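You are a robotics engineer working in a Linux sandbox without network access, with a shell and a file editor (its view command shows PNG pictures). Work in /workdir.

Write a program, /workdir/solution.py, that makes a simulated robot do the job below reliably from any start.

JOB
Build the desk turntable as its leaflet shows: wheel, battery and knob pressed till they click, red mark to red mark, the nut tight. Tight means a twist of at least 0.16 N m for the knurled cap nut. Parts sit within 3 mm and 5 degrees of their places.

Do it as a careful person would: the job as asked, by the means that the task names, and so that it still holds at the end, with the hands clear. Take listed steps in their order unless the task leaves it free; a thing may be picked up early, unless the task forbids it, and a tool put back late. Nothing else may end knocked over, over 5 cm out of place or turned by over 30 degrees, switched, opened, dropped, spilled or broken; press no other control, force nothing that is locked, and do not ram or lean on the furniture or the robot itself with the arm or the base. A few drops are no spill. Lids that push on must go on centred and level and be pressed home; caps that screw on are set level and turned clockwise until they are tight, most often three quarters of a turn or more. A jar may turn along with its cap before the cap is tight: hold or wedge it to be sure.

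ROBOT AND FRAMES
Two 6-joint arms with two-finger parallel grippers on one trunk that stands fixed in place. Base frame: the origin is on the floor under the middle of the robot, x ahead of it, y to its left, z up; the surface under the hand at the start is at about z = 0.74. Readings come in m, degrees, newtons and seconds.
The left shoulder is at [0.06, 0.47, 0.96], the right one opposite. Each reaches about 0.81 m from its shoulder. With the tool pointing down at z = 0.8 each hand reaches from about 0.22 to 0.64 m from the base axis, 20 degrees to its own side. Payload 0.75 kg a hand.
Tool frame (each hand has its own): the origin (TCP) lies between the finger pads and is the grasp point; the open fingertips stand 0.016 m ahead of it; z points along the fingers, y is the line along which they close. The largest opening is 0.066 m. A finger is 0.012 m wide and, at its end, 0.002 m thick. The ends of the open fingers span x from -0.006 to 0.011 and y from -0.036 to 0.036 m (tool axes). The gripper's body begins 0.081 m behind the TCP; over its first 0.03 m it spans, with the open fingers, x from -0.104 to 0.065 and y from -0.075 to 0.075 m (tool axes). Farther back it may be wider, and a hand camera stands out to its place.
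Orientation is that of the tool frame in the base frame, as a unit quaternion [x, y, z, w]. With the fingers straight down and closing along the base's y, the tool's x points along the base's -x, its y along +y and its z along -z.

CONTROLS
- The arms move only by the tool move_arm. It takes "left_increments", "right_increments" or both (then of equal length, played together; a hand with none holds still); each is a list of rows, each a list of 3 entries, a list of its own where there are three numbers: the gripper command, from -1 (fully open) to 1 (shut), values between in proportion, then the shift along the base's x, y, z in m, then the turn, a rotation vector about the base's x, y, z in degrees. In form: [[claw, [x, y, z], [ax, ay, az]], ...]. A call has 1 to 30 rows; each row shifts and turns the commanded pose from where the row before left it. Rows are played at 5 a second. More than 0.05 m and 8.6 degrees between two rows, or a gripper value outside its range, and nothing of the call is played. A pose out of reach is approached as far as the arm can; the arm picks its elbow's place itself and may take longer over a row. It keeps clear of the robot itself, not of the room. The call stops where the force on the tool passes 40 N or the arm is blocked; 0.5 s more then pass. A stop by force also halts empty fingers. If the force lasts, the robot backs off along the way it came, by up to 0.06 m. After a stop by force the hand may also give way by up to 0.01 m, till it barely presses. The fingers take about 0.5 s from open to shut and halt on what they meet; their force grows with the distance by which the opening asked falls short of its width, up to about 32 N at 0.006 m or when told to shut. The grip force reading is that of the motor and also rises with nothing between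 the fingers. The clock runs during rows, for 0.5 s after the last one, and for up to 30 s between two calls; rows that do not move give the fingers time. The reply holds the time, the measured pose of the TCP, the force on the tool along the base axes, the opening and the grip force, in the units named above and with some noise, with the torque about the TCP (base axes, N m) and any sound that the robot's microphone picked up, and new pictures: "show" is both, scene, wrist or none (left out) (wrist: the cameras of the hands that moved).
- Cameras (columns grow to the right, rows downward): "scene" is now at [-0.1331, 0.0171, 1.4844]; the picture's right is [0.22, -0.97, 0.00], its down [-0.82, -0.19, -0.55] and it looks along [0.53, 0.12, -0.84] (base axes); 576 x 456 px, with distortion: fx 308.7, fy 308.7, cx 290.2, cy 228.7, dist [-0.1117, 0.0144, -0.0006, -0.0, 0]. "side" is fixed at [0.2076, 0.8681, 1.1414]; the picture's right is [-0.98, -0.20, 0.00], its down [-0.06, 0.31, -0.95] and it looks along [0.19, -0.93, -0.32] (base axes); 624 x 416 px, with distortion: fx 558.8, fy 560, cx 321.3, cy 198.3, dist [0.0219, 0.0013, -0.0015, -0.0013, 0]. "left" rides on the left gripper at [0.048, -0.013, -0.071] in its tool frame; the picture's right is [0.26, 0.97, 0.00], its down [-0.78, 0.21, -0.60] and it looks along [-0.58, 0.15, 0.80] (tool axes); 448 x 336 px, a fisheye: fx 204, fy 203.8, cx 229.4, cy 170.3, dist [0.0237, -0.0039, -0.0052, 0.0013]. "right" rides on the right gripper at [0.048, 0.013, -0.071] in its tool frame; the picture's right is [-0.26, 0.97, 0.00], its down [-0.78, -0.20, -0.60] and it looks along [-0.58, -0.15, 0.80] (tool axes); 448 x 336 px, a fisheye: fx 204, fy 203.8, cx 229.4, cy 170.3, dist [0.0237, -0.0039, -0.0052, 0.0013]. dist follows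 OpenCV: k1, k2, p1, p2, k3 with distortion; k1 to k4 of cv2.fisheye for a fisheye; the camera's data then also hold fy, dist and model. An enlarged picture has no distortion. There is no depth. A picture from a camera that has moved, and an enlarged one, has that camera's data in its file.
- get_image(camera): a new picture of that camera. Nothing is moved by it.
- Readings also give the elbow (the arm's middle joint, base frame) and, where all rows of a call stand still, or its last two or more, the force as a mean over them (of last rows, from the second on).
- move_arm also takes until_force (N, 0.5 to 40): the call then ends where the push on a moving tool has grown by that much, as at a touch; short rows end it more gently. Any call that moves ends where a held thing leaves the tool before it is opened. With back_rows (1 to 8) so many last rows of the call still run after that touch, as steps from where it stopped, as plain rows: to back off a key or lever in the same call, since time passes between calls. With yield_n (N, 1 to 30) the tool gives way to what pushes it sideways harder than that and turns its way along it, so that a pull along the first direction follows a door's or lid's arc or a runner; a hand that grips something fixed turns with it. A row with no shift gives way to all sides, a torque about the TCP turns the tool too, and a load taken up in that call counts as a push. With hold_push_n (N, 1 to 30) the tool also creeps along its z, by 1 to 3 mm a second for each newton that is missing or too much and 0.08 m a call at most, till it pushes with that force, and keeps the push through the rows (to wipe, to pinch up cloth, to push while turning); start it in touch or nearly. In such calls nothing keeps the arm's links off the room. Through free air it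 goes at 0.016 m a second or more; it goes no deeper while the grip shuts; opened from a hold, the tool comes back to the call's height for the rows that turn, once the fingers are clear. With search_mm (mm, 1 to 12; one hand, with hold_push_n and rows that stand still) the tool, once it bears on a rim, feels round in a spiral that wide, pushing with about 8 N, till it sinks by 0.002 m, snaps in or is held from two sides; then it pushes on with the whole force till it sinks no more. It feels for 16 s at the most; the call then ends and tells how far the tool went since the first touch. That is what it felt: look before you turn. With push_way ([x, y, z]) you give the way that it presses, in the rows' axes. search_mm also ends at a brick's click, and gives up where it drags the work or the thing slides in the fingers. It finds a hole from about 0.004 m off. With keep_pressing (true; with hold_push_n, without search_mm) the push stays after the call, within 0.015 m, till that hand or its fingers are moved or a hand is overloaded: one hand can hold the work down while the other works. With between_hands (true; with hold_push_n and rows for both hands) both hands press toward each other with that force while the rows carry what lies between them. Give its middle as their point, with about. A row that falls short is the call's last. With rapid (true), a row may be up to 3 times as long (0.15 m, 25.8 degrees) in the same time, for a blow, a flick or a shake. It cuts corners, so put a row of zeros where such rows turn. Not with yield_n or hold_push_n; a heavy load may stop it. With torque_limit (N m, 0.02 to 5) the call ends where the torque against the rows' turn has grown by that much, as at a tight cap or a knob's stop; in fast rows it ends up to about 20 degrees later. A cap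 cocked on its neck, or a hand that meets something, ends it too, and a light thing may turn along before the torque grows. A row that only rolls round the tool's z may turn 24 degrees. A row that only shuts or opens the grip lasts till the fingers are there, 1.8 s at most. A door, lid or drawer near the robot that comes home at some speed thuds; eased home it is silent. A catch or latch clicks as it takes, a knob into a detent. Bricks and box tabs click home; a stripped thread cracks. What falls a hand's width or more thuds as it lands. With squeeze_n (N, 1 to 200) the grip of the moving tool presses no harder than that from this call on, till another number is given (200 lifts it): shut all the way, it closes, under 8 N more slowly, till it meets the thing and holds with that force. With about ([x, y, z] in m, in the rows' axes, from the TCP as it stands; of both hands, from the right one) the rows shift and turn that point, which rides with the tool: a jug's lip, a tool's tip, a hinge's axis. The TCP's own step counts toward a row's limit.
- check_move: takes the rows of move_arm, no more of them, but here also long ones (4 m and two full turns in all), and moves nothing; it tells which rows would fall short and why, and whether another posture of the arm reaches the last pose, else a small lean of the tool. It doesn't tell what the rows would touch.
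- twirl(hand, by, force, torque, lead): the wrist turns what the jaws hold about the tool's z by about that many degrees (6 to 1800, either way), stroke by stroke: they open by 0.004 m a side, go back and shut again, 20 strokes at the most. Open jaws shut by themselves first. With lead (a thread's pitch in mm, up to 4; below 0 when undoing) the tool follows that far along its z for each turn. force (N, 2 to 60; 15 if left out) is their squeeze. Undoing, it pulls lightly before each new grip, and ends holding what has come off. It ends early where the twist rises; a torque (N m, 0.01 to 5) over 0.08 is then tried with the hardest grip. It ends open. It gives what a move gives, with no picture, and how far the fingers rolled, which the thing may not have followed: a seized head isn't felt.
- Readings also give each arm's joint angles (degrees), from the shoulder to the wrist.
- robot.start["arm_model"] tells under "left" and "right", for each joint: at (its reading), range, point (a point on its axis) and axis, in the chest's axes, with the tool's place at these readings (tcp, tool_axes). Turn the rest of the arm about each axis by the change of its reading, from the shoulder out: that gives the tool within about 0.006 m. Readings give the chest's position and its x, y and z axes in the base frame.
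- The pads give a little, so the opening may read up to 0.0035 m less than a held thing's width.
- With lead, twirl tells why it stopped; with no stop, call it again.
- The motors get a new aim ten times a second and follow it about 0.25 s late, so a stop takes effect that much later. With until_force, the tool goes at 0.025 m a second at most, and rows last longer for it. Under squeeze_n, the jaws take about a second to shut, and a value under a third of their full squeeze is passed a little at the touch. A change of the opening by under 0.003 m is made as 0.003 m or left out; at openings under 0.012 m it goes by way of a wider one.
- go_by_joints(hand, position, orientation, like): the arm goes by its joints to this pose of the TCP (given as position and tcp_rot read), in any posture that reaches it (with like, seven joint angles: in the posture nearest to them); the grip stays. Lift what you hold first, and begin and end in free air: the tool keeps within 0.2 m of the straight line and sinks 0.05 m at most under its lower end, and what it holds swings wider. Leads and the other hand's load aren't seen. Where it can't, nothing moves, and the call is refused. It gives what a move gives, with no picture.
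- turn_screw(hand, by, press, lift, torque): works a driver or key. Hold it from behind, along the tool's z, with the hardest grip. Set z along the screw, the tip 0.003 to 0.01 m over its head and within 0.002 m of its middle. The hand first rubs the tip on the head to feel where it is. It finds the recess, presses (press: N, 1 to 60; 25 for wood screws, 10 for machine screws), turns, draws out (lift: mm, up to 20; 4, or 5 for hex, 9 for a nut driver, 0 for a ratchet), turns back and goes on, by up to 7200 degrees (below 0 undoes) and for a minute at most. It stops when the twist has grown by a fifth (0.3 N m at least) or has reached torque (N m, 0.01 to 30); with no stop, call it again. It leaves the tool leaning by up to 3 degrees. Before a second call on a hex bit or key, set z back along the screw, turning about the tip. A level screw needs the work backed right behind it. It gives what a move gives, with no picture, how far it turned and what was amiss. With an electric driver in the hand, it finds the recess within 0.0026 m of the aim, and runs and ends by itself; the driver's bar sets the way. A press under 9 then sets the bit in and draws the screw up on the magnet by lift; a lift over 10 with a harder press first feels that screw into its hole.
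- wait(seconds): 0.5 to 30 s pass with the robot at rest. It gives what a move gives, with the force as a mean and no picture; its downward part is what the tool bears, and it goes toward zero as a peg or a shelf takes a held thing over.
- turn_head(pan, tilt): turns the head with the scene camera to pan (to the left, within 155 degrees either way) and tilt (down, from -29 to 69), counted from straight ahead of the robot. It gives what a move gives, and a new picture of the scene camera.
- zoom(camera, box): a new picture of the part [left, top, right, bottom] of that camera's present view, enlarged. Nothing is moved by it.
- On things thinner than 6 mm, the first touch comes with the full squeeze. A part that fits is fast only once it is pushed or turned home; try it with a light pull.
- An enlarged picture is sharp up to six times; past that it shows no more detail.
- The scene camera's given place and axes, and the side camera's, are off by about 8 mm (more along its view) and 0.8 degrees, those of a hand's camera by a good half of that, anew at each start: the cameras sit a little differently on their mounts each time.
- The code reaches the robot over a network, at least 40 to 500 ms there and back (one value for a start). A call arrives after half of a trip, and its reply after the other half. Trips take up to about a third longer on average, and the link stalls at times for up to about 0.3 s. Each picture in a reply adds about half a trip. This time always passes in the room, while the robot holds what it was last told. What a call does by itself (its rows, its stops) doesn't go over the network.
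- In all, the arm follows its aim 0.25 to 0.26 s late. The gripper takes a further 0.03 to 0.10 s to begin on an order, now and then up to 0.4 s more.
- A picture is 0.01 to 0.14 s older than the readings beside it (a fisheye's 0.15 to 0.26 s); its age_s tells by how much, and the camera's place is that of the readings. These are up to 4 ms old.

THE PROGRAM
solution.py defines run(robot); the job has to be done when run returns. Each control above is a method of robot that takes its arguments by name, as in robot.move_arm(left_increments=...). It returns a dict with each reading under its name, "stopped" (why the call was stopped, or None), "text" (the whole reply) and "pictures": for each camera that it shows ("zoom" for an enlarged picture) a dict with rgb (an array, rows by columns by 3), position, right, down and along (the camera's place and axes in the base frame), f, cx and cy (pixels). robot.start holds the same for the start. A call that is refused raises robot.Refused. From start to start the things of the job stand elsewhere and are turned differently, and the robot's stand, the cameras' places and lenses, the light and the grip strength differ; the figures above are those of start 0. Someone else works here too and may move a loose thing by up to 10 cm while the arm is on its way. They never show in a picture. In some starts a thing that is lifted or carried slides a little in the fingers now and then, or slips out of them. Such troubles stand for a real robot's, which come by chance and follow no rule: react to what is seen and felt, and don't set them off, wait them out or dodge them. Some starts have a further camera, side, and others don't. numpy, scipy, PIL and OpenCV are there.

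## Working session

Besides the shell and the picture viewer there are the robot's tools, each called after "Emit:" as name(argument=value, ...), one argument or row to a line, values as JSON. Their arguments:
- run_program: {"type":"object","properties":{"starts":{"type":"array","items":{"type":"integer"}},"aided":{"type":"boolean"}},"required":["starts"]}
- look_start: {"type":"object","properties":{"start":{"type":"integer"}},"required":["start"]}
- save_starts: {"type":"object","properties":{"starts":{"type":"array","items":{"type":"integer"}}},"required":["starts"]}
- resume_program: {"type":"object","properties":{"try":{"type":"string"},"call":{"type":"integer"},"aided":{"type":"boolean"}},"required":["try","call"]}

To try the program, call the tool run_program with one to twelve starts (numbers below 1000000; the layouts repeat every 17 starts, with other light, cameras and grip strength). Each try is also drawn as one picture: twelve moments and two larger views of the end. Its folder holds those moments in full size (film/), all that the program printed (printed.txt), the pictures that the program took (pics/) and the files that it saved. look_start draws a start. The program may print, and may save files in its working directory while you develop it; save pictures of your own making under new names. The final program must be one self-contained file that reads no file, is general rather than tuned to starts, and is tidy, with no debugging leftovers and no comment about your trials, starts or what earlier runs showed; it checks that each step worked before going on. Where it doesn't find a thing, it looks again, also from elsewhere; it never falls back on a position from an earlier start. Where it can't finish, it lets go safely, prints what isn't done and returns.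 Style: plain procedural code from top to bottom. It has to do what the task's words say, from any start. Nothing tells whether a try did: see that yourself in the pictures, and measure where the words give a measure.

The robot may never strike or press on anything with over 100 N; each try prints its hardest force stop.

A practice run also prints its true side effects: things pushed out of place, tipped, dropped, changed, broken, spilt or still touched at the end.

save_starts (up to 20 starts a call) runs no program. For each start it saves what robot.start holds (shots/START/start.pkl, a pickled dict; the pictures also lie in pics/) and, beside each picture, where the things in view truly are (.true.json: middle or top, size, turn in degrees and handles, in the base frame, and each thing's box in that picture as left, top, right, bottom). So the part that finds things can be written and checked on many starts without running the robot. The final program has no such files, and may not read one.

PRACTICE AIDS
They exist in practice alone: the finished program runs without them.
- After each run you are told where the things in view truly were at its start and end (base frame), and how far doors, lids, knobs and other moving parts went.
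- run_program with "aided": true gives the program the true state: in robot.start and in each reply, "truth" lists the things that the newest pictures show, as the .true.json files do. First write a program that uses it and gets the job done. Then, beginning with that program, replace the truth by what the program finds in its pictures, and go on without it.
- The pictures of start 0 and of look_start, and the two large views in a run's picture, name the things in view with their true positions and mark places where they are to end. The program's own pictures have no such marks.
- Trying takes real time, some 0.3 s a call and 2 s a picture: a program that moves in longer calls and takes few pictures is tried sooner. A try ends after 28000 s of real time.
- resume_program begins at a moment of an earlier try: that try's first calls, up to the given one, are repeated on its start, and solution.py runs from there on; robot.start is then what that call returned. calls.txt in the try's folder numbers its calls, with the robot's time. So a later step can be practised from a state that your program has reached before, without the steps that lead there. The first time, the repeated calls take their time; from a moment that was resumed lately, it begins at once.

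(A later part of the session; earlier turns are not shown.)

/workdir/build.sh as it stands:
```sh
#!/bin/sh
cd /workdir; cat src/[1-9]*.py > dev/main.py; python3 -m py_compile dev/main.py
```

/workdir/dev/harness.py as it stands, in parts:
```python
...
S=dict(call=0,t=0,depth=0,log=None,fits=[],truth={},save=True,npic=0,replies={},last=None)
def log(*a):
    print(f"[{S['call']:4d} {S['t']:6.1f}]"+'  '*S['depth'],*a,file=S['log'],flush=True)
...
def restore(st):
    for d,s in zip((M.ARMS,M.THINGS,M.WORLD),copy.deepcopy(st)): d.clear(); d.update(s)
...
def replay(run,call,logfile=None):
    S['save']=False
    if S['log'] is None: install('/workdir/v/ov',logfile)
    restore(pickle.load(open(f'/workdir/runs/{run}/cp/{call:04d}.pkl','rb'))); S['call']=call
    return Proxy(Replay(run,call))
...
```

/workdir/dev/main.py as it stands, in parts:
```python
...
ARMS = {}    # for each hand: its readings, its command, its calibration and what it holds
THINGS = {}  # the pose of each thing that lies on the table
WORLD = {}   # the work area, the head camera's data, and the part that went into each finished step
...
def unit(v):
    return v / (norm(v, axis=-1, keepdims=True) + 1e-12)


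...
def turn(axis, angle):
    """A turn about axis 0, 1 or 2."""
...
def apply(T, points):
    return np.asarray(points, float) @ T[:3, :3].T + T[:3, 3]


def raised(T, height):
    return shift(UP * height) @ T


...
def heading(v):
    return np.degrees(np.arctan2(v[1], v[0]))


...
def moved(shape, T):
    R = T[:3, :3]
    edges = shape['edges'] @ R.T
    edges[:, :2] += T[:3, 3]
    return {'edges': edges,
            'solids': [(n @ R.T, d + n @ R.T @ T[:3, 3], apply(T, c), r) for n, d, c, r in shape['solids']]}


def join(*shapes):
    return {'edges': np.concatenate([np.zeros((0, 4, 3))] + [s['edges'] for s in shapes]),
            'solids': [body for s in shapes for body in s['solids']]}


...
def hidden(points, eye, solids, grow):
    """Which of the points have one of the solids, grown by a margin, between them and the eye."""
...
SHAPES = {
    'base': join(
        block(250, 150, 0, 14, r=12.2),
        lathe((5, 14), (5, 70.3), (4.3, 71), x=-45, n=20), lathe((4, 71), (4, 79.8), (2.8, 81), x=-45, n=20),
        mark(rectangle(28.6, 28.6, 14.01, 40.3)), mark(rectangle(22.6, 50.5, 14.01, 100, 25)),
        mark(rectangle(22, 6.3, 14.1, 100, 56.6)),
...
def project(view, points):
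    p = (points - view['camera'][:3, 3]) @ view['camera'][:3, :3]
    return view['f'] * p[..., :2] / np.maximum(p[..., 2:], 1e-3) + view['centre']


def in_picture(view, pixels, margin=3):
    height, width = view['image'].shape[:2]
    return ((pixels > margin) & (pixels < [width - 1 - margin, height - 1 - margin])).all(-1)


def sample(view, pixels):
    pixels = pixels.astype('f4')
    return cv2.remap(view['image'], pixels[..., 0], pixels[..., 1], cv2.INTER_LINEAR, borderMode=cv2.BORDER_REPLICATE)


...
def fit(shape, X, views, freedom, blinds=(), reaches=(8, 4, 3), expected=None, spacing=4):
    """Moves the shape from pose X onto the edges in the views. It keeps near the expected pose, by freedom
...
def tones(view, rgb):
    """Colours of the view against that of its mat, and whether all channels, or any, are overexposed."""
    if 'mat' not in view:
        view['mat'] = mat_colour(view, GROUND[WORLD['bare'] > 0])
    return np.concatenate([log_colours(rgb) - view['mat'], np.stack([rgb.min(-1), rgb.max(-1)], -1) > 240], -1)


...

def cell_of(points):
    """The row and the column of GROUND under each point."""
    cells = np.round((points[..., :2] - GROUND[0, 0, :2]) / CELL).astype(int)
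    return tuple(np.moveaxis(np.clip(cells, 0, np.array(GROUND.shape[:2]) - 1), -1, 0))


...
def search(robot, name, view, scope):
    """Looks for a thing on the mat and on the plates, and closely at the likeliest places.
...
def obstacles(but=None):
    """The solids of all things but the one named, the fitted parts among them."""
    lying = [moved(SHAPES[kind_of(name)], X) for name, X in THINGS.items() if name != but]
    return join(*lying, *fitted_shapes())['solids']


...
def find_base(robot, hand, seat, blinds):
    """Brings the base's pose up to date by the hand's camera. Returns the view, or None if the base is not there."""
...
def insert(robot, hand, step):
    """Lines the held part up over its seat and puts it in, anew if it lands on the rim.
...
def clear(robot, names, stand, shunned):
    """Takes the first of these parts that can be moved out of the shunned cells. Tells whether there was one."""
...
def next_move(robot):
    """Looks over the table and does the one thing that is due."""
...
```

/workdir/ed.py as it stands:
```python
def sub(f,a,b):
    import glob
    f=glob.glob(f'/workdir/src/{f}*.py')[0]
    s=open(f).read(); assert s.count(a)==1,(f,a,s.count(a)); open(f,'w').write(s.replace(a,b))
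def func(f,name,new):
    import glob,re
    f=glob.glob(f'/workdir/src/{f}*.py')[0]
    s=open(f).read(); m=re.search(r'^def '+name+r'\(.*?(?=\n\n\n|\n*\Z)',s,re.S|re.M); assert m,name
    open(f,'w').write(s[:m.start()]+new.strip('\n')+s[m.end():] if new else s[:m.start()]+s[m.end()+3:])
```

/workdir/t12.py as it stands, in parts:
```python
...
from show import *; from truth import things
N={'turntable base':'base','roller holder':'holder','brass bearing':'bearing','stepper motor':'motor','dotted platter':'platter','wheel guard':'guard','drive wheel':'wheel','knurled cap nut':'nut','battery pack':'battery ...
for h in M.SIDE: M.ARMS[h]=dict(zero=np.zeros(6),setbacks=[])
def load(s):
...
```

```bash
cd /workdir; cp dev/main.py dev/main_023.py; W=210 ./lg 023_start40 470 9999 'plan battery None|inspect|pick ->|set_down <|EXC|survey|<<' | head -60
```

```text
474 survey missing []
474 plan battery None -> {hand=right width=30 pick=<427.7,-197.9,761.5 t1.0 y-150> put=<339.2,-179.8,762.0 t0.0 y-120> place=<325.0,-174.5,751.0 t90.0 y150> cost=6.53} 
476 inspect battery -> 1.77 [[0.69]] <419.4,-187.3,751.5 t89.7 y-162>
480 pick -> {hand=right width=30 pick=<428.8,-199.1,760.8 t1.2 y-150> put=<339.2,-179.8,762.0 t0.0 y-120> place=<325.0,-174.5,751.0 t90.0 y150> cost=6.53 pose=<419.4,-187.3,749.7 t89.7 y-162>} 
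482 set_down <325.0,-174.5,751.0 t90.0 y150>
490 survey missing []
490 plan battery None -> {hand=right width=30 pick=<339.2,-179.8,762.0 t0.0 y-120> put=<442.2,-142.7,762.0 t0.0 y-150> place=<432.5,-131.0,751.0 t90.0 y120> cost=6.31} 
492 inspect battery -> 2.22 [[0.69]] <352.2,-189.3,751.8 t89.5 y-103>
492 plan battery None -> {hand=right width=50 pick=<331.6,-177.0,761.2 t45.5 y151> put=<318.3,-269.2,764.0 t45.0 y-150> place=<310.0,-274.0,740.0 t0.0 y-150> cost=6.74} 
495 inspect battery -> 2.02 [[0.72]] <325.1,-175.0,751.1 t89.6 y107>
495 plan battery None -> {hand=right width=30 pick=<339.3,-180.4,762.2 t0.5 y-121> put=<442.2,-142.7,762.0 t0.0 y-150> place=<432.5,-131.0,751.0 t90.0 y120> cost=6.31} 
498 inspect battery -> 2.33 [[0.7]] <352.3,-189.3,751.9 t89.4 y-98>
502 survey missing []
502 plan battery None -> {hand=right width=50 pick=<331.6,-176.9,761.2 t45.6 y151> put=<318.3,-269.2,764.0 t45.0 y-150> place=<310.0,-274.0,740.0 t0.0 y-150> cost=6.75} 
504 inspect battery -> 1.63 [[0.71]] <324.9,-175.1,751.1 t89.8 y-156>
504 plan battery None -> {hand=right width=30 pick=<339.1,-180.3,762.2 t0.3 y-119> put=<440.2,-144.7,762.0 t0.0 y-150> place=<430.5,-133.0,751.0 t90.0 y120> cost=6.32} 
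507 inspect battery -> 2.20 [[0.69]] <352.5,-189.4,751.8 t89.6 y-104>
507 plan battery None -> {hand=right width=50 pick=<331.8,-177.0,761.2 t45.4 y151> put=<318.3,-269.2,764.0 t45.0 y-150> place=<310.0,-274.0,740.0 t0.0 y-150> cost=6.74} 
510 inspect battery -> 1.64 [[0.72]] <325.0,-175.1,751.1 t89.8 y-175>
514 survey missing []
514 plan battery None -> {hand=right width=30 pick=<339.2,-180.3,762.1 t0.3 y-120> put=<442.2,-142.7,762.0 t0.0 y-150> place=<432.5,-131.0,751.0 t90.0 y120> cost=6.31} 
516 inspect battery -> 2.28 [[0.7]] <352.5,-189.2,751.9 t89.6 y-105>
516 plan battery None -> {hand=right width=50 pick=<331.8,-176.9,761.2 t45.4 y151> put=<318.3,-269.2,764.0 t45.0 y-150> place=<310.0,-274.0,740.0 t0.0 y-150> cost=6.74} 
519 inspect battery -> 1.60 [[0.72]] <325.0,-175.1,751.0 t89.9 y125>
519 plan battery None -> {hand=right width=30 pick=<339.3,-180.4,762.0 t0.1 y-120> put=<442.2,-142.7,762.0 t0.0 y-150> place=<432.5,-131.0,751.0 t90.0 y120> cost=6.31} 
522 inspect battery -> 2.34 [[0.7]] <352.3,-189.3,751.9 t89.5 y-102>
526 survey missing []
526 plan battery None -> {hand=right width=50 pick=<331.6,-176.9,761.2 t45.5 y151> put=<318.3,-269.2,764.0 t45.0 y-150> place=<310.0,-274.0,740.0 t0.0 y-150> cost=6.74} 
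528 inspect battery -> 1.75 [[0.71]] <325.0,-175.1,751.1 t89.8 y-150>
528 plan battery None -> {hand=right width=30 pick=<339.2,-180.3,762.2 t0.3 y-120> put=<442.2,-142.7,762.0 t0.0 y-150> place=<432.5,-131.0,751.0 t90.0 y120> cost=6.31} 
531 inspect battery -> 2.35 [[0.7]] <352.3,-189.4,751.8 t89.5 y-101>
531 plan battery None -> {hand=right width=50 pick=<331.6,-177.0,761.2 t45.5 y151> put=<318.3,-269.2,764.0 t45.0 y-150> place=<310.0,-274.0,740.0 t0.0 y-150> cost=6.74} 
534 inspect battery -> 1.63 [[0.7]] <324.9,-175.0,751.0 t89.7 y163>
538 survey missing []
538 plan battery None -> {hand=right width=30 pick=<339.1,-180.3,762.1 t0.4 y-120> put=<442.2,-142.7,762.0 t0.0 y-150> place=<432.5,-131.0,751.0 t90.0 y120> cost=6.31} 
540 inspect battery -> 2.47 [[0.7]] <352.2,-189.3,751.9 t89.5 y-100>
540 plan battery None -> {hand=right width=50 pick=<331.5,-177.0,761.2 t45.6 y151> put=<318.3,-269.2,764.0 t45.0 y-150> place=<310.0,-274.0,740.0 t0.0 y-150> cost=6.75} 
543 inspect battery -> 1.66 [[0.71]] <325.1,-175.0,751.0 t89.7 y159>
543 plan battery None -> {hand=right width=30 pick=<339.3,-180.3,762.1 t0.3 y-120> put=<442.2,-142.7,762.0 t0.0 y-150> place=<432.5,-131.0,751.0 t90.0 y120> cost=6.31} 
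546 inspect battery -> 2.48 [[0.69]] <352.3,-189.3,751.9 t89.4 y-98>
550 survey missing []
550 plan battery None -> {hand=right width=50 pick=<331.6,-176.9,761.2 t45.6 y151> put=<318.3,-269.2,764.0 t45.0 y-150> place=<310.0,-274.0,740.0 t0.0 y-150> cost=6.75} 
552 inspect battery -> 1.58 [[0.71]] <325.1,-174.9,751.1 t89.8 y-158>
552 plan battery None -> {hand=right width=30 pick=<339.3,-180.1,762.1 t0.2 y-119> put=<442.2,-142.7,762.0 t0.0 y-150> place=<432.5,-131.0,751.0 t90.0 y120> cost=6.31} 
555 inspect battery -> 2.40 [[0.7]] <352.2,-188.9,751.8 t89.6 y-105>
555 plan battery None -> {hand=right width=50 pick=<331.5,-176.6,761.2 t45.4 y151> put=<318.3,-269.2,764.0 t45.0 y-150> place=<310.0,-274.0,740.0 t0.0 y-150> cost=6.74} 
558 inspect battery -> 1.48 [[0.72]] <324.9,-175.1,751.0 t89.9 y-178>
562 survey missing []
562 plan battery None -> {hand=right width=30 pick=<339.2,-180.3,762.1 t0.2 y-120> put=<442.2,-142.7,762.0 t0.0 y-150> place=<432.5,-131.0,751.0 t90.0 y120> cost=6.31} 
564 inspect battery -> 2.43 [[0.71]] <352.3,-189.3,751.9 t89.5 y-102>
564 plan battery None -> {hand=right width=50 pick=<331.6,-177.0,761.2 t45.5 y151> put=<318.3,-269.2,764.0 t45.0 y-150> place=<310.0,-274.0,740.0 t0.0 y-150> cost=6.74} 
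567 inspect battery -> 1.41 [[0.73]] <325.0,-175.1,751.1 t89.9 y-160>
567 plan battery None -> {hand=right width=30 pick=<339.3,-180.3,762.1 t0.2 y-119> put=<442.2,-142.7,762.0 t0.0 y-150> place=<432.5,-131.0,751.0 t90.0 y120> cost=6.31} 
570 inspect battery -> 2.33 [[0.7]] <352.3,-189.2,751.9 t89.5 y-103>
574 survey missing []
574 plan battery None -> {hand=right width=50 pick=<331.7,-176.8,761.2 t45.5 y151> put=<318.3,-269.2,764.0 t45.0 y-150> place=<310.0,-274.0,740.0 t0.0 y-150> cost=6.74} 
576 inspect battery -> 1.49 [[0.72]] <324.8,-175.0,751.1 t89.9 y-161>
576 plan battery None -> {hand=right width=30 pick=<339.1,-180.2,762.1 t0.2 y-119> put=<442.2,-142.7,762.0 t0.0 y-150> place=<432.5,-131.0,751.0 t90.0 y120> cost=6.31} 
579 inspect battery -> 2.54 [[0.7]] <352.3,-189.2,751.9 t89.5 y-104>
579 plan battery None -> {hand=right width=50 pick=<331.6,-176.9,761.2 t45.5 y151> put=<318.3,-269.2,764.0 t45.0 y-150> place=<310.0,-274.0,740.0 t0.0 y-150> cost=6.74} 
```

```bash
cd /workdir && for s in 50 39; do echo == $s; grep -B6 -A2 "<< move_arm stopped.*force\|<< .*block" runs/023_start$s/log.txt | sed -E 's/ +/ /g' | cut -c1-200 | head -40; done; python3 st.py 023
```

```text
== 50
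[ 499 855.3] ---- CHECKPOINT mount 499
[ 499 855.3] mount right 8
[ 499 855.3] insert right 8
[ 500 855.3] = find_held right -> True [[0.67]] [18.8 0.6 60.1] z[-18.4 -0.6 -54.3] w10.9
[ 501 855.3] = find_base right <50.0,0.0,14.0 t0.0 y0> -> . [[0.62]] <344.6,-132.3,739.6 t0.6 y-62>
[ 502 857.3] = glide right <366.5,-177.9,833.2 t19.2 y-152> -> True err[11.2 4.2 21.8 2.2 -2.3 -0.1] F[ 3.1 -3.6 31.2]
[ 503 858.9] << move_arm stopped in row 6 (right hand): the force on the tool passed its limit at 44 N (the readings are from after the stop); the commanded pose is now the measured one stopped in row
[ 503 858.9] = glide right <366.5,-177.9,833.2 t19.2 y-152> -> False err[11.5 4.6 22. 2.3 -2.7 -0.2] F[-0.7 -1. 4.4]
[ 504 860.7] = glide right <366.5,-177.9,833.2 t19.2 y-152> -> True err[10.8 3.7 21.8 2.2 -2.6 -0.4] F[ 6.4 -2.2 36.1]
[ 505 862.5] = glide right <366.5,-177.9,833.2 t19.2 y-152> -> True err[10.2 3.7 21.8 2.1 -2.4 -0.4] F[ 5.9 -5.9 38.6]
[ 506 864.3] << move_arm stopped in row 6 (right hand): the force on the tool passed its limit at 42 N (the readings are from after the stop); the commanded pose is now the measured one stopped in row
[ 506 864.3] = glide right <366.5,-177.9,833.2 t19.2 y-152> -> False err[ 9. 3.2 21.7 2.2 -2.4 -0.4] F[-0.6 -0.6 5.5]
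[ 507 865.9] = glide right <366.5,-177.9,833.2 t19.2 y-152> -> True err[ 8.4 3.1 21.7 2.1 -2.3 -0.3] F[ 6.3 -3. 35.1]
[ 507 865.9] = settle right <366.5,-177.9,833.2 t19.2 y-152> -> None err[ 8.4 3.1 21.7 2.1 -2.3 -0.3] F[ 6.3 -3. 35.1]
[ 508 868.5] << move_arm stopped in row 11 (right hand): the force on the tool passed its limit at 42 N (the readings are from after the stop); the commanded pose is now the measured one stopped in ro
[ 508 868.5] = glide right <366.5,-177.9,823.7 t19.2 y-152> -> False err[ 6.7 3.3 31.2 2.6 -2.9 0. ] F[ 0.4 -0.8 5.1]
[ 509 870.1] = glide right <366.5,-177.9,838.2 t19.2 y-152> -> True err[ 3.9 2.5 16.8 1.5 -2. -0. ] F[-0.9 -9.6 24.9]
[ 510 870.1] = find_held right -> True [[0.68]] [22.8 0.5 58.4] z[-23. -0.6 -52.5] w11.0
[ 511 870.1] = find_base right <50.0,0.0,14.0 t0.0 y0> -> . [[0.62]] <344.7,-132.2,739.7 t0.6 y-62>
[ 512 871.9] << move_arm stopped in row 4 (right hand): the force on the tool passed its limit at 50 N (the readings are from after the stop); the commanded pose is now the measured one stopped in row
[ 512 871.9] = glide right <365.2,-178.0,833.2 t24.2 y-152> -> False err[ 5. 1.8 21.7 1.1 -0.8 -0. ] F[-0.9 -3.1 4.1]
[ 513 873.2] << move_arm stopped in row 4 (right hand): the force on the tool passed its limit at 50 N (the readings are from after the stop); the commanded pose is now the measured one stopped in row
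[ 513 873.2] = glide right <365.2,-178.0,833.2 t24.2 y-152> -> False err[ 6. 3. 21.9 2.3 -2.2 -0.1] F[-0.9 -1.8 3.8]
[ 514 874.8] = glide right <365.2,-178.0,833.2 t24.2 y-152> -> True err[ 4.4 2.9 22. 1.8 -2.1 -0.2] F[ 1.3 -10.4 31.6]
[ 515 876.4] = glide right <365.2,-178.0,833.2 t24.2 y-152> -> True err[ 4.3 3.2 22. 1.8 -2.2 0.4] F[ -0.3 -14.1 34.4]
[ 516 878.0] = glide right <365.2,-178.0,833.2 t24.2 y-152> -> True err[ 4.3 3.3 22. 1.9 -2.1 -0.1] F[ -1.3 -14.4 33. ]
[ 517 879.6] = glide right <365.2,-178.0,833.2 t24.2 y-152> -> True err[ 4.3 3.8 21.8 1.9 -2.2 0. ] F[ -0.7 -13.9 36.2]
[ 517 879.6] = settle right <365.2,-178.0,833.2 t24.2 y-152> -> None err[ 4.3 3.8 21.8 1.9 -2.2 0. ] F[ -0.7 -13.9 36.2]
[ 518 882.4] << move_arm stopped in row 11 (right hand): the force on the tool passed its limit at 40 N (the readings are from after the stop); the commanded pose is now the measured one stopped in ro
[ 518 882.4] = glide right <365.2,-178.0,823.7 t24.2 y-152> -> False err[ 4.6 3.9 31.1 2.5 -2.7 0.1] F[-0.8 -2.5 5.7]
[ 519 884.0] = glide right <365.2,-178.0,838.2 t24.2 y-152> -> True err[ 3.9 4.2 17.1 1.9 -1.9 -0.1] F[ 0.2 -10.8 24.2]
[ 520 884.0] = find_held right -> True [[0.67]] [27.4 -0.5 56.6] z[-29.4 0.5 -49.2] w11.0
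[ 521 884.0] = find_base right <50.0,0.0,14.0 t0.0 y0> -> . [[0.63]] <343.6,-132.3,741.1 t0.5 y-62>
[ 522 885.7] << move_arm stopped in row 5 (right hand): the force on the tool passed its limit at 47 N (the readings are from after the stop); the commanded pose is now the measured one stopped in row
[ 522 885.7] = glide right <362.8,-179.7,834.3 t30.8 y-152> -> False err[ 4.7 1.8 20. 1.2 -0.3 -1.2] F[-2.2 -3.9 1.4]
[ 523 887.5] << move_arm stopped in row 5 (right hand): the force on the tool passed its limit at 43 N (the readings are from after the stop); the commanded pose is now the measured one stopped in row
[ 523 887.5] = glide right <362.8,-179.7,834.3 t30.8 y-152> -> False err[ 5.7 4.1 20.1 2. -2.6 1.4] F[-0.6 -1.8 3.5]
[ 524 889.1] = glide right <362.8,-179.7,834.3 t30.8 y-152> -> True err[ 2. 8.3 19.5 2.7 -1.6 -0.4] F[-2.9 -8.9 25. ]
[ 525 890.7] = glide right <362.8,-179.7,834.3 t30.8 y-152> -> True err[ 1.6 6.5 18.7 2.5 -1.6 -0.3] F[ 0.9 -3.2 32.9]
[ 526 892.3] = glide right <362.8,-179.7,834.3 t30.8 y-152> -> True err[ 1.5 6.8 18.9 2.4 -1.7 0. ] F[-0.5 -3.3 28.3]
== 39
[ 335 615.9] = glide right <388.7,-84.9,850.8 t7.3 y-171> -> True err[-1.4 -0.6 -0.2 0.5 -0.3 0.1] F[1.4 2.3 0. ]
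[ 336 617.5] = glide right <388.7,-84.9,850.8 t7.3 y-171> -> True err[ 0.3 0.8 3.8 0.4 -0.4 -0.3] F[-5.8 -7.1 -1.7]
[ 337 619.0] = glide right <388.7,-84.9,850.8 t7.3 y-171> -> True err[ 0.2 0.7 2. 0.2 -0.2 -0.2] F[-5.4 -6.1 -1.4]
[ 338 620.6] = glide right <388.7,-84.9,850.8 t7.3 y-171> -> True err[ 0.5 0.1 0.2 -0.1 0. 0.2] F[-0.5 -0.6 0.4]
[ 338 620.6] = settle right <388.7,-84.9,850.8 t7.3 y-171> -> None err[ 0.5 0.1 0.2 -0.1 0. 0.2] F[-0.5 -0.6 0.4]
[ 339 622.8] = glide right <388.7,-84.9,841.3 t7.3 y-171> -> True err[ 0.4 0.1 1.3 0. 0. -0.3] F[0.5 0.6 0.8]
[ 340 625.3] << move_arm stopped in row 10 (right hand): the force on the tool passed its limit at 47 N (the readings are from after the stop); the commanded pose is now the measured one stopped in ro
[ 340 625.3] = glide right <388.7,-84.9,808.1 t7.3 y-171> -> False err[ 1.1 0.4 27.2 0.3 -0.5 0. ] F[-1.9 -1.3 3.9]
[ 341 627.1] = glide right <388.7,-84.9,855.8 t7.3 y-171> -> True err[ 0.5 1.4 -2.8 0.1 0. -0.1] F[-0.6 0.1 -6.4]
inspect
  guard 17 [0.73 0.77 0.82 0.83 0.83 0.85 0.85 0.87] 0.87
  wheel 16 [0.78 0.79 0.8  0.8  0.81 0.82 0.82 0.82] 0.82
  knob 17 [-0.13  0.75  0.77  0.78  0.8   0.8   0.82  0.83] 0.85
  base 10 [0.65 0.7  0.7  0.71 0.73 0.73 0.75 0.76] 0.73
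  roller 44 [-0.23  0.54  0.54  0.55  0.58  0.59  0.59  0.6 ] 0.73
  motor 17 [0.74 0.75 0.75 0.76 0.76 0.76 0.76 0.77] 0.77
  bearing 14 [0.77 0.78 0.78 0.79 0.79 0.79 0.8  0.8 ] 0.8
  platter 11 [-0.05  0.89  0.89  0.9   0.9   0.9   0.9   0.91] 0.9
  nut 17 [0.73 0.77 0.78 0.79 0.79 0.8  0.81 0.82] 0.82
  battery 63 [0.64 0.65 0.66 0.67 0.68 0.69 0.69 0.69] 0.72
held
  guard 30 [0.54 0.54 0.56 0.56 0.58 0.58] 0.685
  wheel 20 [0.62 0.63 0.72 0.72 0.75 0.77] 0.795
  knob 49 [0.51 0.53 0.75 0.76 0.76 0.78] 0.82
  roller 41 [0.25 0.72 0.73 0.73 0.73 0.74] 0.82
  motor 29 [0.55 0.62 0.63 0.66 0.7  0.7 ] 0.76
  bearing 13 [0.81 0.83 0.83 0.84 0.84 0.85] 0.85
  platter 12 [0.74 0.75 0.75 0.76 0.76 0.78] 0.785
  nut 90 [0.66 0.67 0.67 0.67 0.68 0.68] 0.76
  battery 32 [0.63 0.64 0.65 0.65 0.66 0.66] 0.755
base [0.62 0.62 0.62 0.62 0.63 0.63 0.63 0.63 0.64 0.64] 0.73
seat
  roller 61 q 0.54 xy [1.03 1.17 3.07] z [-1.1 -0.4  0.2  1.3 15.2] ang [3.34 4.39 6.7 ]
  motor 11 q 0.77 xy [0.5  0.5  0.72] z [-1.1 -0.8  0.3  0.7  0.8] ang [2.75 4.25 5.37]
  bearing 20 q 0.79 xy [0.57 0.58 0.67] z [-0.9  -0.12  0.2   0.72  2.  ] ang [1.22 1.26 2.55]
  platter 10 q 0.86 xy [0.58 0.73 0.82] z [-0.8  -0.8  -0.5   0.02  0.2 ] ang [0.41 0.42 0.45]
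  guard 19 q 0.71 xy [0.64 0.64 0.92] z [-0.7  -0.54 -0.1   0.02  0.1 ] ang [1.73 1.93 1.94]
pecks
  roller {1: 29, 2: 1}
  motor {1: 7, 3: 1, 4: 1, 8: 1}
  bearing {1: 10}
  wheel {1: 8, 2: 1, 4: 1}
  platter {1: 9, 3: 1}
  nut {1: 10}
  guard {-10: 1, 1: 8, 2: 1, 3: 1}
  knob {1: 3, 2: 1, 3: 2, 4: 1, 5: 1, 10: 1, 13: 1}
  battery {1: 9}
```

```bash
cd /workdir && ./mo 4 0.8 runs/023_start40/ov/0476* runs/023_start40/ov/0492* runs/023_start40/ov/0495* runs/023_start40/ov/0504* runs/023_start50/ov/0500* runs/023_start50/ov/0501* runs/023_start50/ov/0510* runs/023_start50/ov/0521*; W=220 ./lg 023_start50 485 502 | grep -v "glide\|settle"
```

```text
485 mount 
485 advance 
490 survey missing []
490 plan guard -> {hand=right width=12 pick=<623.6,-212.2,804.3 t15.0 y-150> put=<367.8,-176.9,817.4 t15.1 y-152> place=None cost=0.89} 
490 advance guard 8
490 pick guard <368.2,-176.7,753.2 t0.1 y-62> None
490 plan guard None -> {hand=right width=12 pick=<623.6,-212.2,804.3 t15.0 y-150> put=<367.8,-176.9,817.4 t15.1 y-152> place=None cost=0.89} 
491 travel err[-0.9 0.7 -2.3 -0.1 0.2 0. ] F[1.7 1.5 3.5]
492 inspect guard -> 0.75 [[0.87]] <623.3,-210.5,740.2 t0.4 y-60>
497 set_jaws 0 5 w10.9
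497 pick -> {hand=right width=12 pick=<622.5,-210.6,803.8 t15.3 y-150> put=<367.8,-176.9,817.4 t15.1 y-152> place=None cost=0.89 pose=<623.3,-210.5,739.5 t0.4 y-60>} 
499 travel err[ 3.9 0.9 9.4 0.8 -1.2 -0.2] F[ 1.1 -2.7 16.4]
499 mount 8
499 insert 8
500 find_held [[0.67]] [18.8 0.6 60.1] z[-18.4 -0.6 -54.3] w10.9
501 find_base <50.0,0.0,14.0 t0.0 y0> -> . [[0.62]] <344.6,-132.3,739.6 t0.6 y-62>
```

View /workdir/v/a.png

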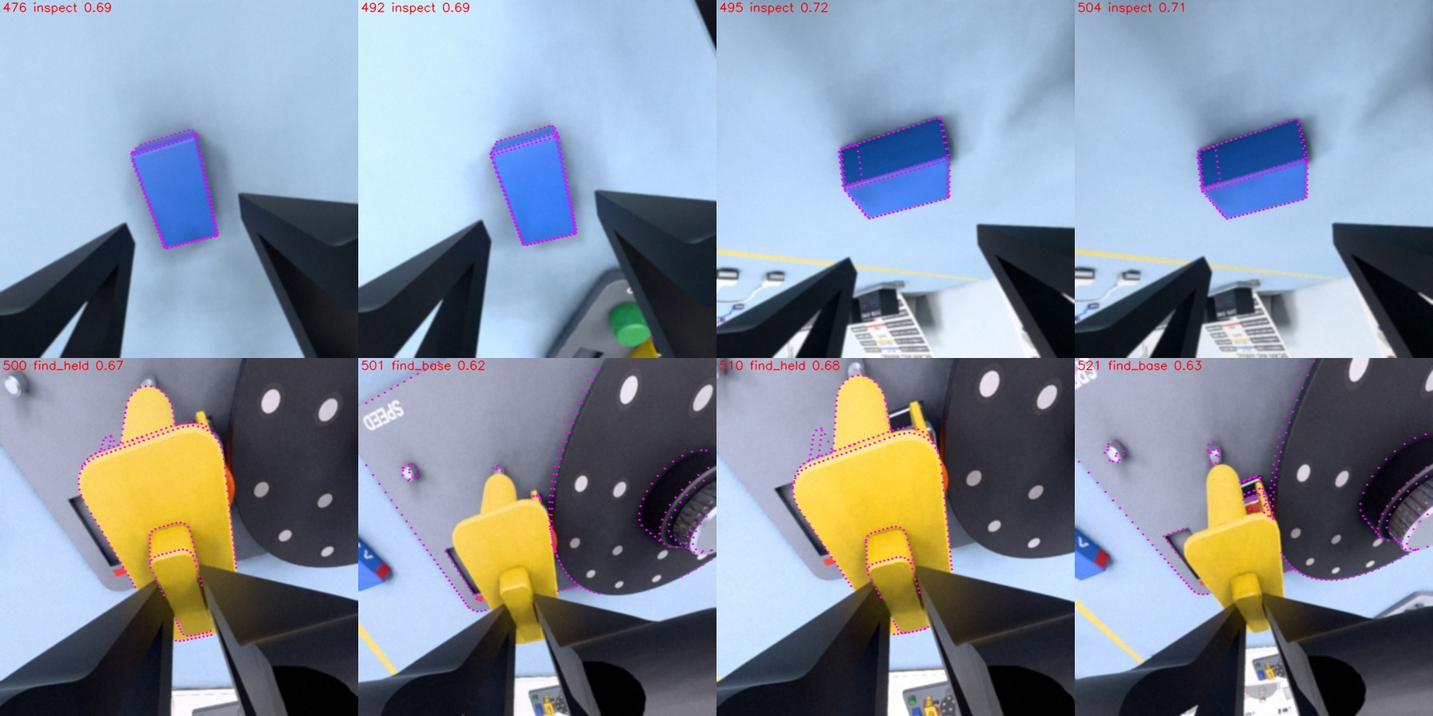

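```bash
cd /workdir && cat > t21.py <<'E'
import sys,glob,re,os; sys.path.insert(0,'dev')
import harness as H, pickle, numpy as np, cv2
import main as M
from main import *
data=[]
orig_look=M.look
for run in sorted(glob.glob('runs/023_*')+glob.glob('runs/019_*')):
    run=run[5:]; L=open(f'runs/{run}/log.txt').read().split('\n'); cp=None; todo=[]
    for l in L:
        if m:=re.search(r'CHECKPOINT next_move (\d+)',l): cp=int(m[1])
        if re.search(r'\] +advance guard',l): todo.append(cp)
    for cp in todo:
        r=H.replay(run,cp,'/dev/null'); M.WORLD.setdefault('doubts',{})
        fi,fh=M.inspect,M.find_held
        last={}
        def look2(*a,**k):
            last['v']=orig_look(*a,**k); return last['v']
        def tr():
            t=H.S['truth'].get('wheel guard'); return t[0]['yaw'] if t else None
        def insp(robot,hand,name):
            res=fi(robot,hand,name)
            if name=='guard' and res is not None: data.append((run,H.S['call'],'inspect',last['v'],raised(THINGS[name],-res),obstacles(but=name),tr()))
            return res
        def held(robot,hand,*a,**k):
            res=fh(robot,hand,*a,**k)
            if ARMS[hand]['part']=='guard': data.append((run,H.S['call'],'held',last['v'],last['v']['tool']@ARMS[hand]['held'],[],tr()))
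            raise StopIteration
        M.look,M.inspect,M.find_held=look2,insp,held
        try: M.next_move(r)
        except (StopIteration,KeyError) as e: pass
        M.look,M.inspect,M.find_held=orig_look,fi,fh
for d in data:
    d[3]['image']=d[3]['image'].astype('f2')
    for k in [k for k in d[3] if isinstance(k,int)]: del d[3][k]
pickle.dump(data,open('guard.pkl','wb')); print(len(data))
E
time python3 t21.py
cat > t22.py <<'E'
import sys; sys.path.insert(0,'dev')
import pickle, numpy as np, cv2
from main import *
for run,call,what,v,X,bl,yaw in pickle.load(open('guard.pkl','rb')):
    v['image']=v['image'].astype('f4')
    q=[fit(SHAPES['guard'],Y,[v],(3,3,3,3,3,3),bl,(4,3))[1] for Y in (X,X@turn(2,180))]
    print(run,call,what,round((heading(X[:,0])-yaw+90)%360-90),np.round(q,2),round(q[0]-q[1],2))
E
python3 t22.py
```

```text
62
019_start34 604 inspect 0 [0.85 0.84] 0.01
019_start34 611 held 0 [0.67 0.66] 0.01
019_start35 68 inspect -1 [0.88 0.88] 0.0
019_start35 76 held 0 [0.85 0.86] -0.0
019_start35 508 inspect -1 [0.86 0.87] -0.0
019_start35 515 held -1 [0.75 0.75] 0.01
019_start37 81 inspect 0 [0.93 0.93] -0.0
019_start37 89 held 0 [0.86 0.87] -0.0
019_start37 474 inspect 0 [0.92 0.92] 0.0
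019_start37 481 held 0 [0.86 0.87] -0.0
019_start38 88 inspect 0 [0.84 0.85] -0.01
019_start38 94 held 0 [0.76 0.76] 0.01
019_start38 466 inspect 0 [0.84 0.85] -0.0
019_start38 473 held 0 [0.77 0.76] 0.01
019_start40 68 inspect 0 [0.93 0.93] -0.0
019_start40 76 held 0 [0.84 0.83] 0.01
019_start40 434 inspect 0 [0.9 0.9] -0.0
019_start40 441 held -1 [0.78 0.79] -0.01
019_start43 68 inspect 0 [0.89 0.89] 0.01
019_start43 76 held 0 [0.87 0.86] 0.0
019_start43 437 inspect 0 [0.92 0.92] 0.0
019_start43 444 held 0 [0.86 0.85] 0.01
019_start46 69 inspect 0 [0.93 0.94] -0.0
019_start46 75 held 0 [0.83 0.83] 0.0
019_start46 469 inspect 0 [0.95 0.95] 0.0
019_start46 476 held 0 [0.8 0.8] -0.0
019_start47 522 inspect 1 [0.89 0.9 ] -0.01
019_start47 528 held 1 [0.81 0.8 ] 0.01
023_start36 68 inspect -1 [0.78 0.78] 0.0
023_start36 74 held -1 [0.65 0.59] 0.06
023_start36 440 inspect -1 [0.84 0.8 ] 0.04
023_start36 448 held -1 [0.66 0.63] 0.03
023_start39 68 inspect 0 [0.81 0.79] 0.01
023_start39 75 held 0 [0.68 0.66] 0.02
023_start39 470 inspect 0 [0.83 0.82] 0.01
023_start39 477 held 1 [0.69 0.68] 0.02
023_start40 68 inspect 0 [0.92 0.92] 0.0
023_start40 76 held -1 [0.86 0.86] -0.0
023_start40 413 inspect -1 [0.9  0.89] 0.01
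023_start40 419 held 0 [0.79 0.8 ] -0.0
023_start41 68 inspect 1 [0.9 0.9] -0.0
023_start41 75 held 0 [0.93 0.93] -0.0
023_start41 452 inspect 0 [0.88 0.88] -0.0
023_start41 458 held 0 [0.82 0.82] 0.01
023_start42 442 inspect 0 [0.87 0.86] 0.0
023_start42 448 held 1 [0.79 0.8 ] -0.0
023_start44 69 inspect 0 [0.9  0.89] 0.0
023_start44 76 held 0 [0.88 0.88] -0.0
023_start44 485 inspect 0 [0.93 0.93] 0.0
023_start44 491 held 0 [0.86 0.87] -0.01
023_start45 403 inspect 0 [0.87 0.87] 0.0
023_start45 409 held 1 [0.76 0.72] 0.04
023_start48 368 inspect 1 [0.74 0.68] 0.07
023_start48 375 held 1 [0.75 0.64] 0.11
023_start49 464 inspect 0 [0.93 0.93] 0.0
023_start49 471 held 0 [0.81 0.81] -0.0
023_start50 68 inspect 180 [0.85 0.84] 0.0
023_start50 75 held 180 [0.69 0.72] -0.04
023_start50 492 inspect 180 [0.87 0.87] 0.01
023_start50 500 held 180 [0.68 0.7 ] -0.02
023_start50 608 inspect 0 [0.96 0.96] 0.0
023_start50 616 held 0 [0.87 0.88] -0.0
real	3m13.679s
user	3m2.591s
sys	0m2.010s
```

```bash
cd /workdir && python3 - <<'E'
from ed import *
sub(5,'''def cell_of(points):''','''def read_skirt(X, view):
    """Turns the guard's pose round if the view shows its colour where the skirt would then be, rather than now."""
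    eye, votes = view['camera'][:3, 3], []
    poses = X, X @ turn(2, 180)
    for Y, other in (poses, poses[::-1]):
        points = apply(Y, [[16.3, y, z] for y in range(-31, 32, 2) for z in range(1, 41, 2)])
        telling = (in_picture(view, project(view, points)) & ~hidden(points, eye, view['blinds'] + obstacles('guard'), 1)
                   & ~hidden(points + 100 * unit(points - eye), eye, moved(SHAPES['guard'], other)['solids'], 1))
        yellow = tones(view, sample(view, project(view, points)[None]))[0, telling, 1] < -0.5
        votes.append(np.sum(2 * yellow - 1))
    return votes


def cell_of(points):''')
E
./build.sh
cat > t23.py <<'E'
import sys,glob,re,os; sys.path.insert(0,'dev')
import harness as H, pickle, numpy as np, cv2
import main as M
from main import *
data=[]
rec=M.recognise
for run in sorted(glob.glob('runs/023_*')+glob.glob('runs/019_*')):
    run=run[5:]; L=open(f'runs/{run}/log.txt').read()
    cp=int(re.findall(r'CHECKPOINT next_move (\d+)',L)[1])
    r=H.replay(run,cp,'/dev/null'); M.WORLD.setdefault('doubts',{})
    def rec2(kind,view,point,radius,*a,**k):
        res=rec(kind,view,point,radius,*a,**k)
        if kind=='guard' and radius==8:
            tones(view,view['image'][:1,:1]); data.append((run,H.S['call'],'head',view,res[0],[],H.S['truth']['wheel guard'][0]['yaw'])); raise StopIteration
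        return res
    M.recognise=rec2
    try: M.next_move(r)
    except (StopIteration,KeyError) as e: pass
for d in data:
    d[3]['image']=d[3]['image'].astype('f2')
    for k in [k for k in d[3] if isinstance(k,int)]: del d[3][k]
pickle.dump(data,open('guardh.pkl','wb')); print(len(data))
E
time python3 t23.py
cat > t22.py <<'E'
import sys; sys.path.insert(0,'dev')
import pickle, numpy as np, cv2, glob
import harness as H
from main import *
out={}
for run,call,what,v,X,bl,yaw in pickle.load(open('guardh.pkl','rb'))+pickle.load(open('guard.pkl','rb')):
    v['image']=v['image'].astype('f4')
    cp=max(f for f in glob.glob(f'runs/{run}/cp/*.pkl') if int(f[-8:-4])<=max(call,90))
    H.restore(pickle.load(open(cp,'rb')))
    if what=='head': THINGS.clear()
    flip=abs((heading(X[:,0])-yaw+90)%360-90)>90
    a,b=read_skirt(X@turn(2,180*flip),v)
    out.setdefault(run,[]).append(f"{what[:2]}{'!' if flip else ''} {a},{b}")
for k,v in out.items(): print(k,' | '.join(v))
E
python3 t22.py
```

```text
20
019_start34 he 481,-16 | in 0,0 | he 0,-1
019_start35 he 27,-391 | in 0,0 | he 0,0 | in 0,0 | he 0,0
019_start37 he 62,-46 | in 0,0 | he 0,0 | in 0,0 | he 0,0
019_start38 he 0,-473 | in 0,0 | he 0,0 | in 0,0 | he 0,0
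019_start40 he 53,-50 | in 0,0 | he 0,0 | in 0,0 | he 0,0
019_start43 he 26,-481 | in 0,0 | he 0,0 | in 0,0 | he 0,0
019_start46 he -2,-487 | in 0,0 | he 0,0 | in 0,0 | he 0,0
019_start47 he 0,-488 | in 0,0 | he 0,0
019_start48 he 42,-476
019_start49 he 476,-7
023_start36 he 56,-55 | in 3,-26 | he 35,-85 | in -1,-24 | he 44,-33
023_start39 he -6,-485 | in 0,-6 | he 2,-18 | in 0,0 | he 5,-20
023_start40 he 53,-50 | in 0,0 | he 0,0 | in 0,0 | he 0,0
023_start41 he 0,-480 | in 0,0 | he 0,0 | in 0,0 | he 0,0
023_start42 he 93,-85 | in 0,0 | he 0,0
023_start44 he 43,-363 | in 0,0 | he 0,0 | in 0,0 | he 0,0
023_start45 he 0,-481 | in 0,0 | he 0,0
023_start48 he 42,-476 | in 0,-484 | he 0,-104
023_start49 he 476,-7 | in 0,0 | he 0,0
023_start50 he! 455,0 | in! 0,0 | he! 7,-5 | in! 0,0 | he! 0,-1 | in 0,0 | he 0,0
real	0m49.916s
user	0m45.782s
sys	0m2.331s
```

```bash
cd /workdir && cat > t24.py <<'E'
import re,glob,sys,numpy as np,collections
np.set_printoptions(precision=1,suppress=True,linewidth=200)
K=['roller']*3+'motor bearing wheel platter nut guard knob battery'.split()
R=collections.defaultdict(list)
for f in sorted(sum([glob.glob(f'runs/{p}*/log.txt') for p in sys.argv[1:]],[])):
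    part=None; L=open(f).read().split('\n'); n=0
    for i,l in enumerate(L):
        if m:=re.search(r'\] +insert (\w+) (\d+)',l): part=K[int(m[2])]; n=0; hand=m[1]
        if re.search(r'= insert ',l): part=None
        if part and (m:=re.search(r'= find_base.* y(-?\d+)>$',l)): yaw=float(m[1])
        if part and '= settle' in l:
            e0=np.array(re.search(r'err\[(.*?)\]',l)[1].split(),float)
            m=re.search(r'err\[(.*?)\]',L[i+1])
            if not m: continue
            e=np.array(m[1].split(),float); a=np.radians(137.5*n); s=0.35*np.sqrt(max(n-3,0))*np.array([np.cos(a),np.sin(a)]); n+=1
            c,sn=np.cos(np.radians(yaw)),np.sin(np.radians(yaw)); Rm=np.array([[c,sn],[-sn,c]])
            R[part].append((f[9:16],hand[0],Rm@(e0[:2]+s),Rm@(e[:2]+s),e[2]-6.5))
for k in ('knob','wheel','motor'):
    print(k); last=None
    for r in R[k]:
        if r[0]!=last: print('\n ',r[0],r[1],end=' '); last=r[0]
        print(f"({r[3][0]:.1f},{r[3][1]:.1f}|{r[4]:.1f}){'*' if r[4]<-3 else ''}",end=' ')
    print()
E
python3 t24.py 023 019
```

```text
knob

  start34 l (2.6,0.6|-0.2) (0.8,-0.1|-6.8)* 
  start35 r (-0.1,1.1|-6.1)* 
  start37 r (-0.1,0.1|-1.3) (-0.2,0.2|-1.1) (-1.9,0.7|0.0) (-0.1,-0.1|-0.5) (-0.8,-0.1|-0.6) (-0.0,1.0|-0.5) (-1.0,0.5|-0.6) (0.4,-0.4|-5.6)* 
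  start38 r (0.5,0.8|-6.4)* 
  start40 l (0.4,-0.5|-4.6)* 
  start43 r (-0.4,1.1|-5.5)* 
  start46 r (-0.7,3.1|-1.0) (-0.9,0.7|-1.2) (-1.1,1.7|-4.1)* 
  start47 r (-1.4,0.4|-2.4) (-0.3,0.2|-2.1) (-0.0,1.1|-5.2)* 
  start36 r (0.3,0.5|-5.3)* 
  start39 r (0.1,0.8|-1.4) (0.2,1.4|-2.6) (-0.6,0.9|-2.9) (0.8,0.8|-4.9)* 
  start40 l (0.3,-0.5|-7.4)* 
  start41 r (-1.3,0.6|0.1) (-0.2,0.2|-0.8) (-0.8,0.9|-0.5) (-0.2,0.8|-0.2) (-0.6,1.0|0.2) (-1.6,1.8|-0.1) (-2.3,1.0|-0.8) (-0.9,0.8|0.1) (-0.8,1.5|-0.1) (-0.7,-0.4|-4.1)* 
  start42 r (-0.7,-0.4|-6.8)* 
  start44 r (0.1,1.2|-1.0) (0.4,0.5|-0.9) (-1.0,2.7|-0.1) (-0.4,1.9|-1.1) (0.4,0.5|-0.8) (0.3,1.7|-0.6) (-0.5,1.9|-0.5) (1.4,1.1|-1.8) (-0.3,2.8|-0.8) (-1.9,1.4|-0.2) (0.8,1.6|-2.1) (-0.3,1.8|-2.7) (-0.3,0.9|-5.6)* 
  start45 r (-0.9,1.1|-2.0) (-0.5,1.4|-2.3) (-0.1,1.1|-4.4)* 
  start48 l (-0.7,-0.7|-1.3) (-0.3,-0.3|-5.7)* 
  start49 r (-0.1,0.9|0.0) (-0.2,0.6|0.3) (-0.5,-1.0|-6.7)* 
  start50 r (0.4,1.7|-1.8) (-1.6,2.0|-0.6) (-0.3,2.6|-1.0) (0.9,2.0|-1.2) (1.0,0.3|-4.9)* 
wheel

  start34 r (0.7,0.9|-2.5) (0.7,-0.4|-8.9)* 
  start35 l (1.6,0.4|-1.0) (0.1,0.8|-2.0) (0.4,-0.0|-2.5) (0.5,0.0|-6.3)* 
  start37 l (-0.7,-0.3|-4.9)* 
  start38 l (-0.8,-0.1|-5.3)* 
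  start40 l (-0.4,-0.1|-4.9)* 
  start43 l (1.7,-0.5|-0.4) (0.5,-0.1|-5.6)* 
  start46 r (0.4,-0.3|-7.3)* 
  start47 r (-0.3,0.6|-1.4) (0.1,0.2|-2.4) (-0.3,0.2|-1.4) (-0.3,0.8|-1.1) (-0.1,0.1|-1.7) (0.9,-0.1|-8.4)* 
  start48 l (0.3,0.2|-6.4)* 
  start49 r (-0.5,-0.3|-1.8) (0.8,-1.3|-7.3)* 
  start36 r (-0.1,0.2|-5.0)* 
  start39 r (0.4,1.4|-6.9)* 
  start40 l (-1.0,-0.6|-7.7)* 
  start41 l (-0.0,0.1|-6.2)* 
  start42 r (0.4,0.9|-1.0) (0.3,1.3|-1.1) (0.8,0.6|-1.8) (0.5,-1.5|-7.8)* 
  start44 l (-0.5,-0.2|-7.6)* 
  start45 l (-1.0,-0.5|-6.6)* 
  start48 l (-0.1,0.8|-5.5)* 
  start49 r (-0.1,-1.0|-6.9)* 
  start50 r (-0.3,0.9|-1.0) (1.1,-0.3|-5.3)* 
motor

  start34 l (-0.1,0.5|-6.4)* 
  start35 l (2.7,1.1|0.3) (0.6,0.5|-0.6) (0.5,0.8|0.1) (0.3,0.1|-0.4) (1.2,0.4|0.1) (3.0,0.8|0.2) (-0.8,0.3|-6.5)* 
  start37 l (-0.1,-0.0|-6.5)* 
  start38 r (-0.3,0.6|-5.7)* 
  start40 r (-0.0,0.1|-6.0)* 
  start43 r (-0.1,0.1|-5.7)* 
  start46 r (-0.4,2.2|0.6) (0.3,0.7|-0.8) (1.0,-0.0|-6.6)* 
  start47 r (-0.7,0.3|-0.4) (-1.0,0.3|-0.4) (-0.3,-0.0|-0.8) (0.1,-0.5|-6.3)* 
  start48 r (-0.2,-0.7|-6.0)* 
  start49 r (0.5,0.5|0.3) (0.4,0.2|0.3) (-0.9,0.6|0.0) (-0.8,2.1|0.8) (-0.0,-0.5|-5.9)* 
  start36 r (0.9,-0.4|-5.4)* 
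  start39 r (-0.2,-0.4|-6.5)* 
  start40 r (-0.2,0.1|-5.5)* 
  start41 r (0.3,0.3|-3.2)* 
  start42 r (-0.8,-0.4|-6.2)* 
  start44 r (0.1,1.1|-0.4) (0.4,0.3|-1.0) (-0.4,2.3|0.0) (-0.5,2.9|0.2) (0.0,0.3|-1.0) (-0.0,1.1|-0.5) (-1.5,1.2|-0.1) (1.0,-0.6|-6.1)* 
  start45 r (-0.2,0.6|-6.2)* 
  start48 r (0.0,-0.4|-7.0)* 
  start49 r (-0.3,1.2|0.9) (-0.3,0.6|-0.1) (-0.4,-0.0|-5.7)* 
  start50 r (-1.8,1.8|0.3) (-1.0,2.7|0.5) (-0.7,2.1|0.3) (0.7,0.4|-3.3)* 
```

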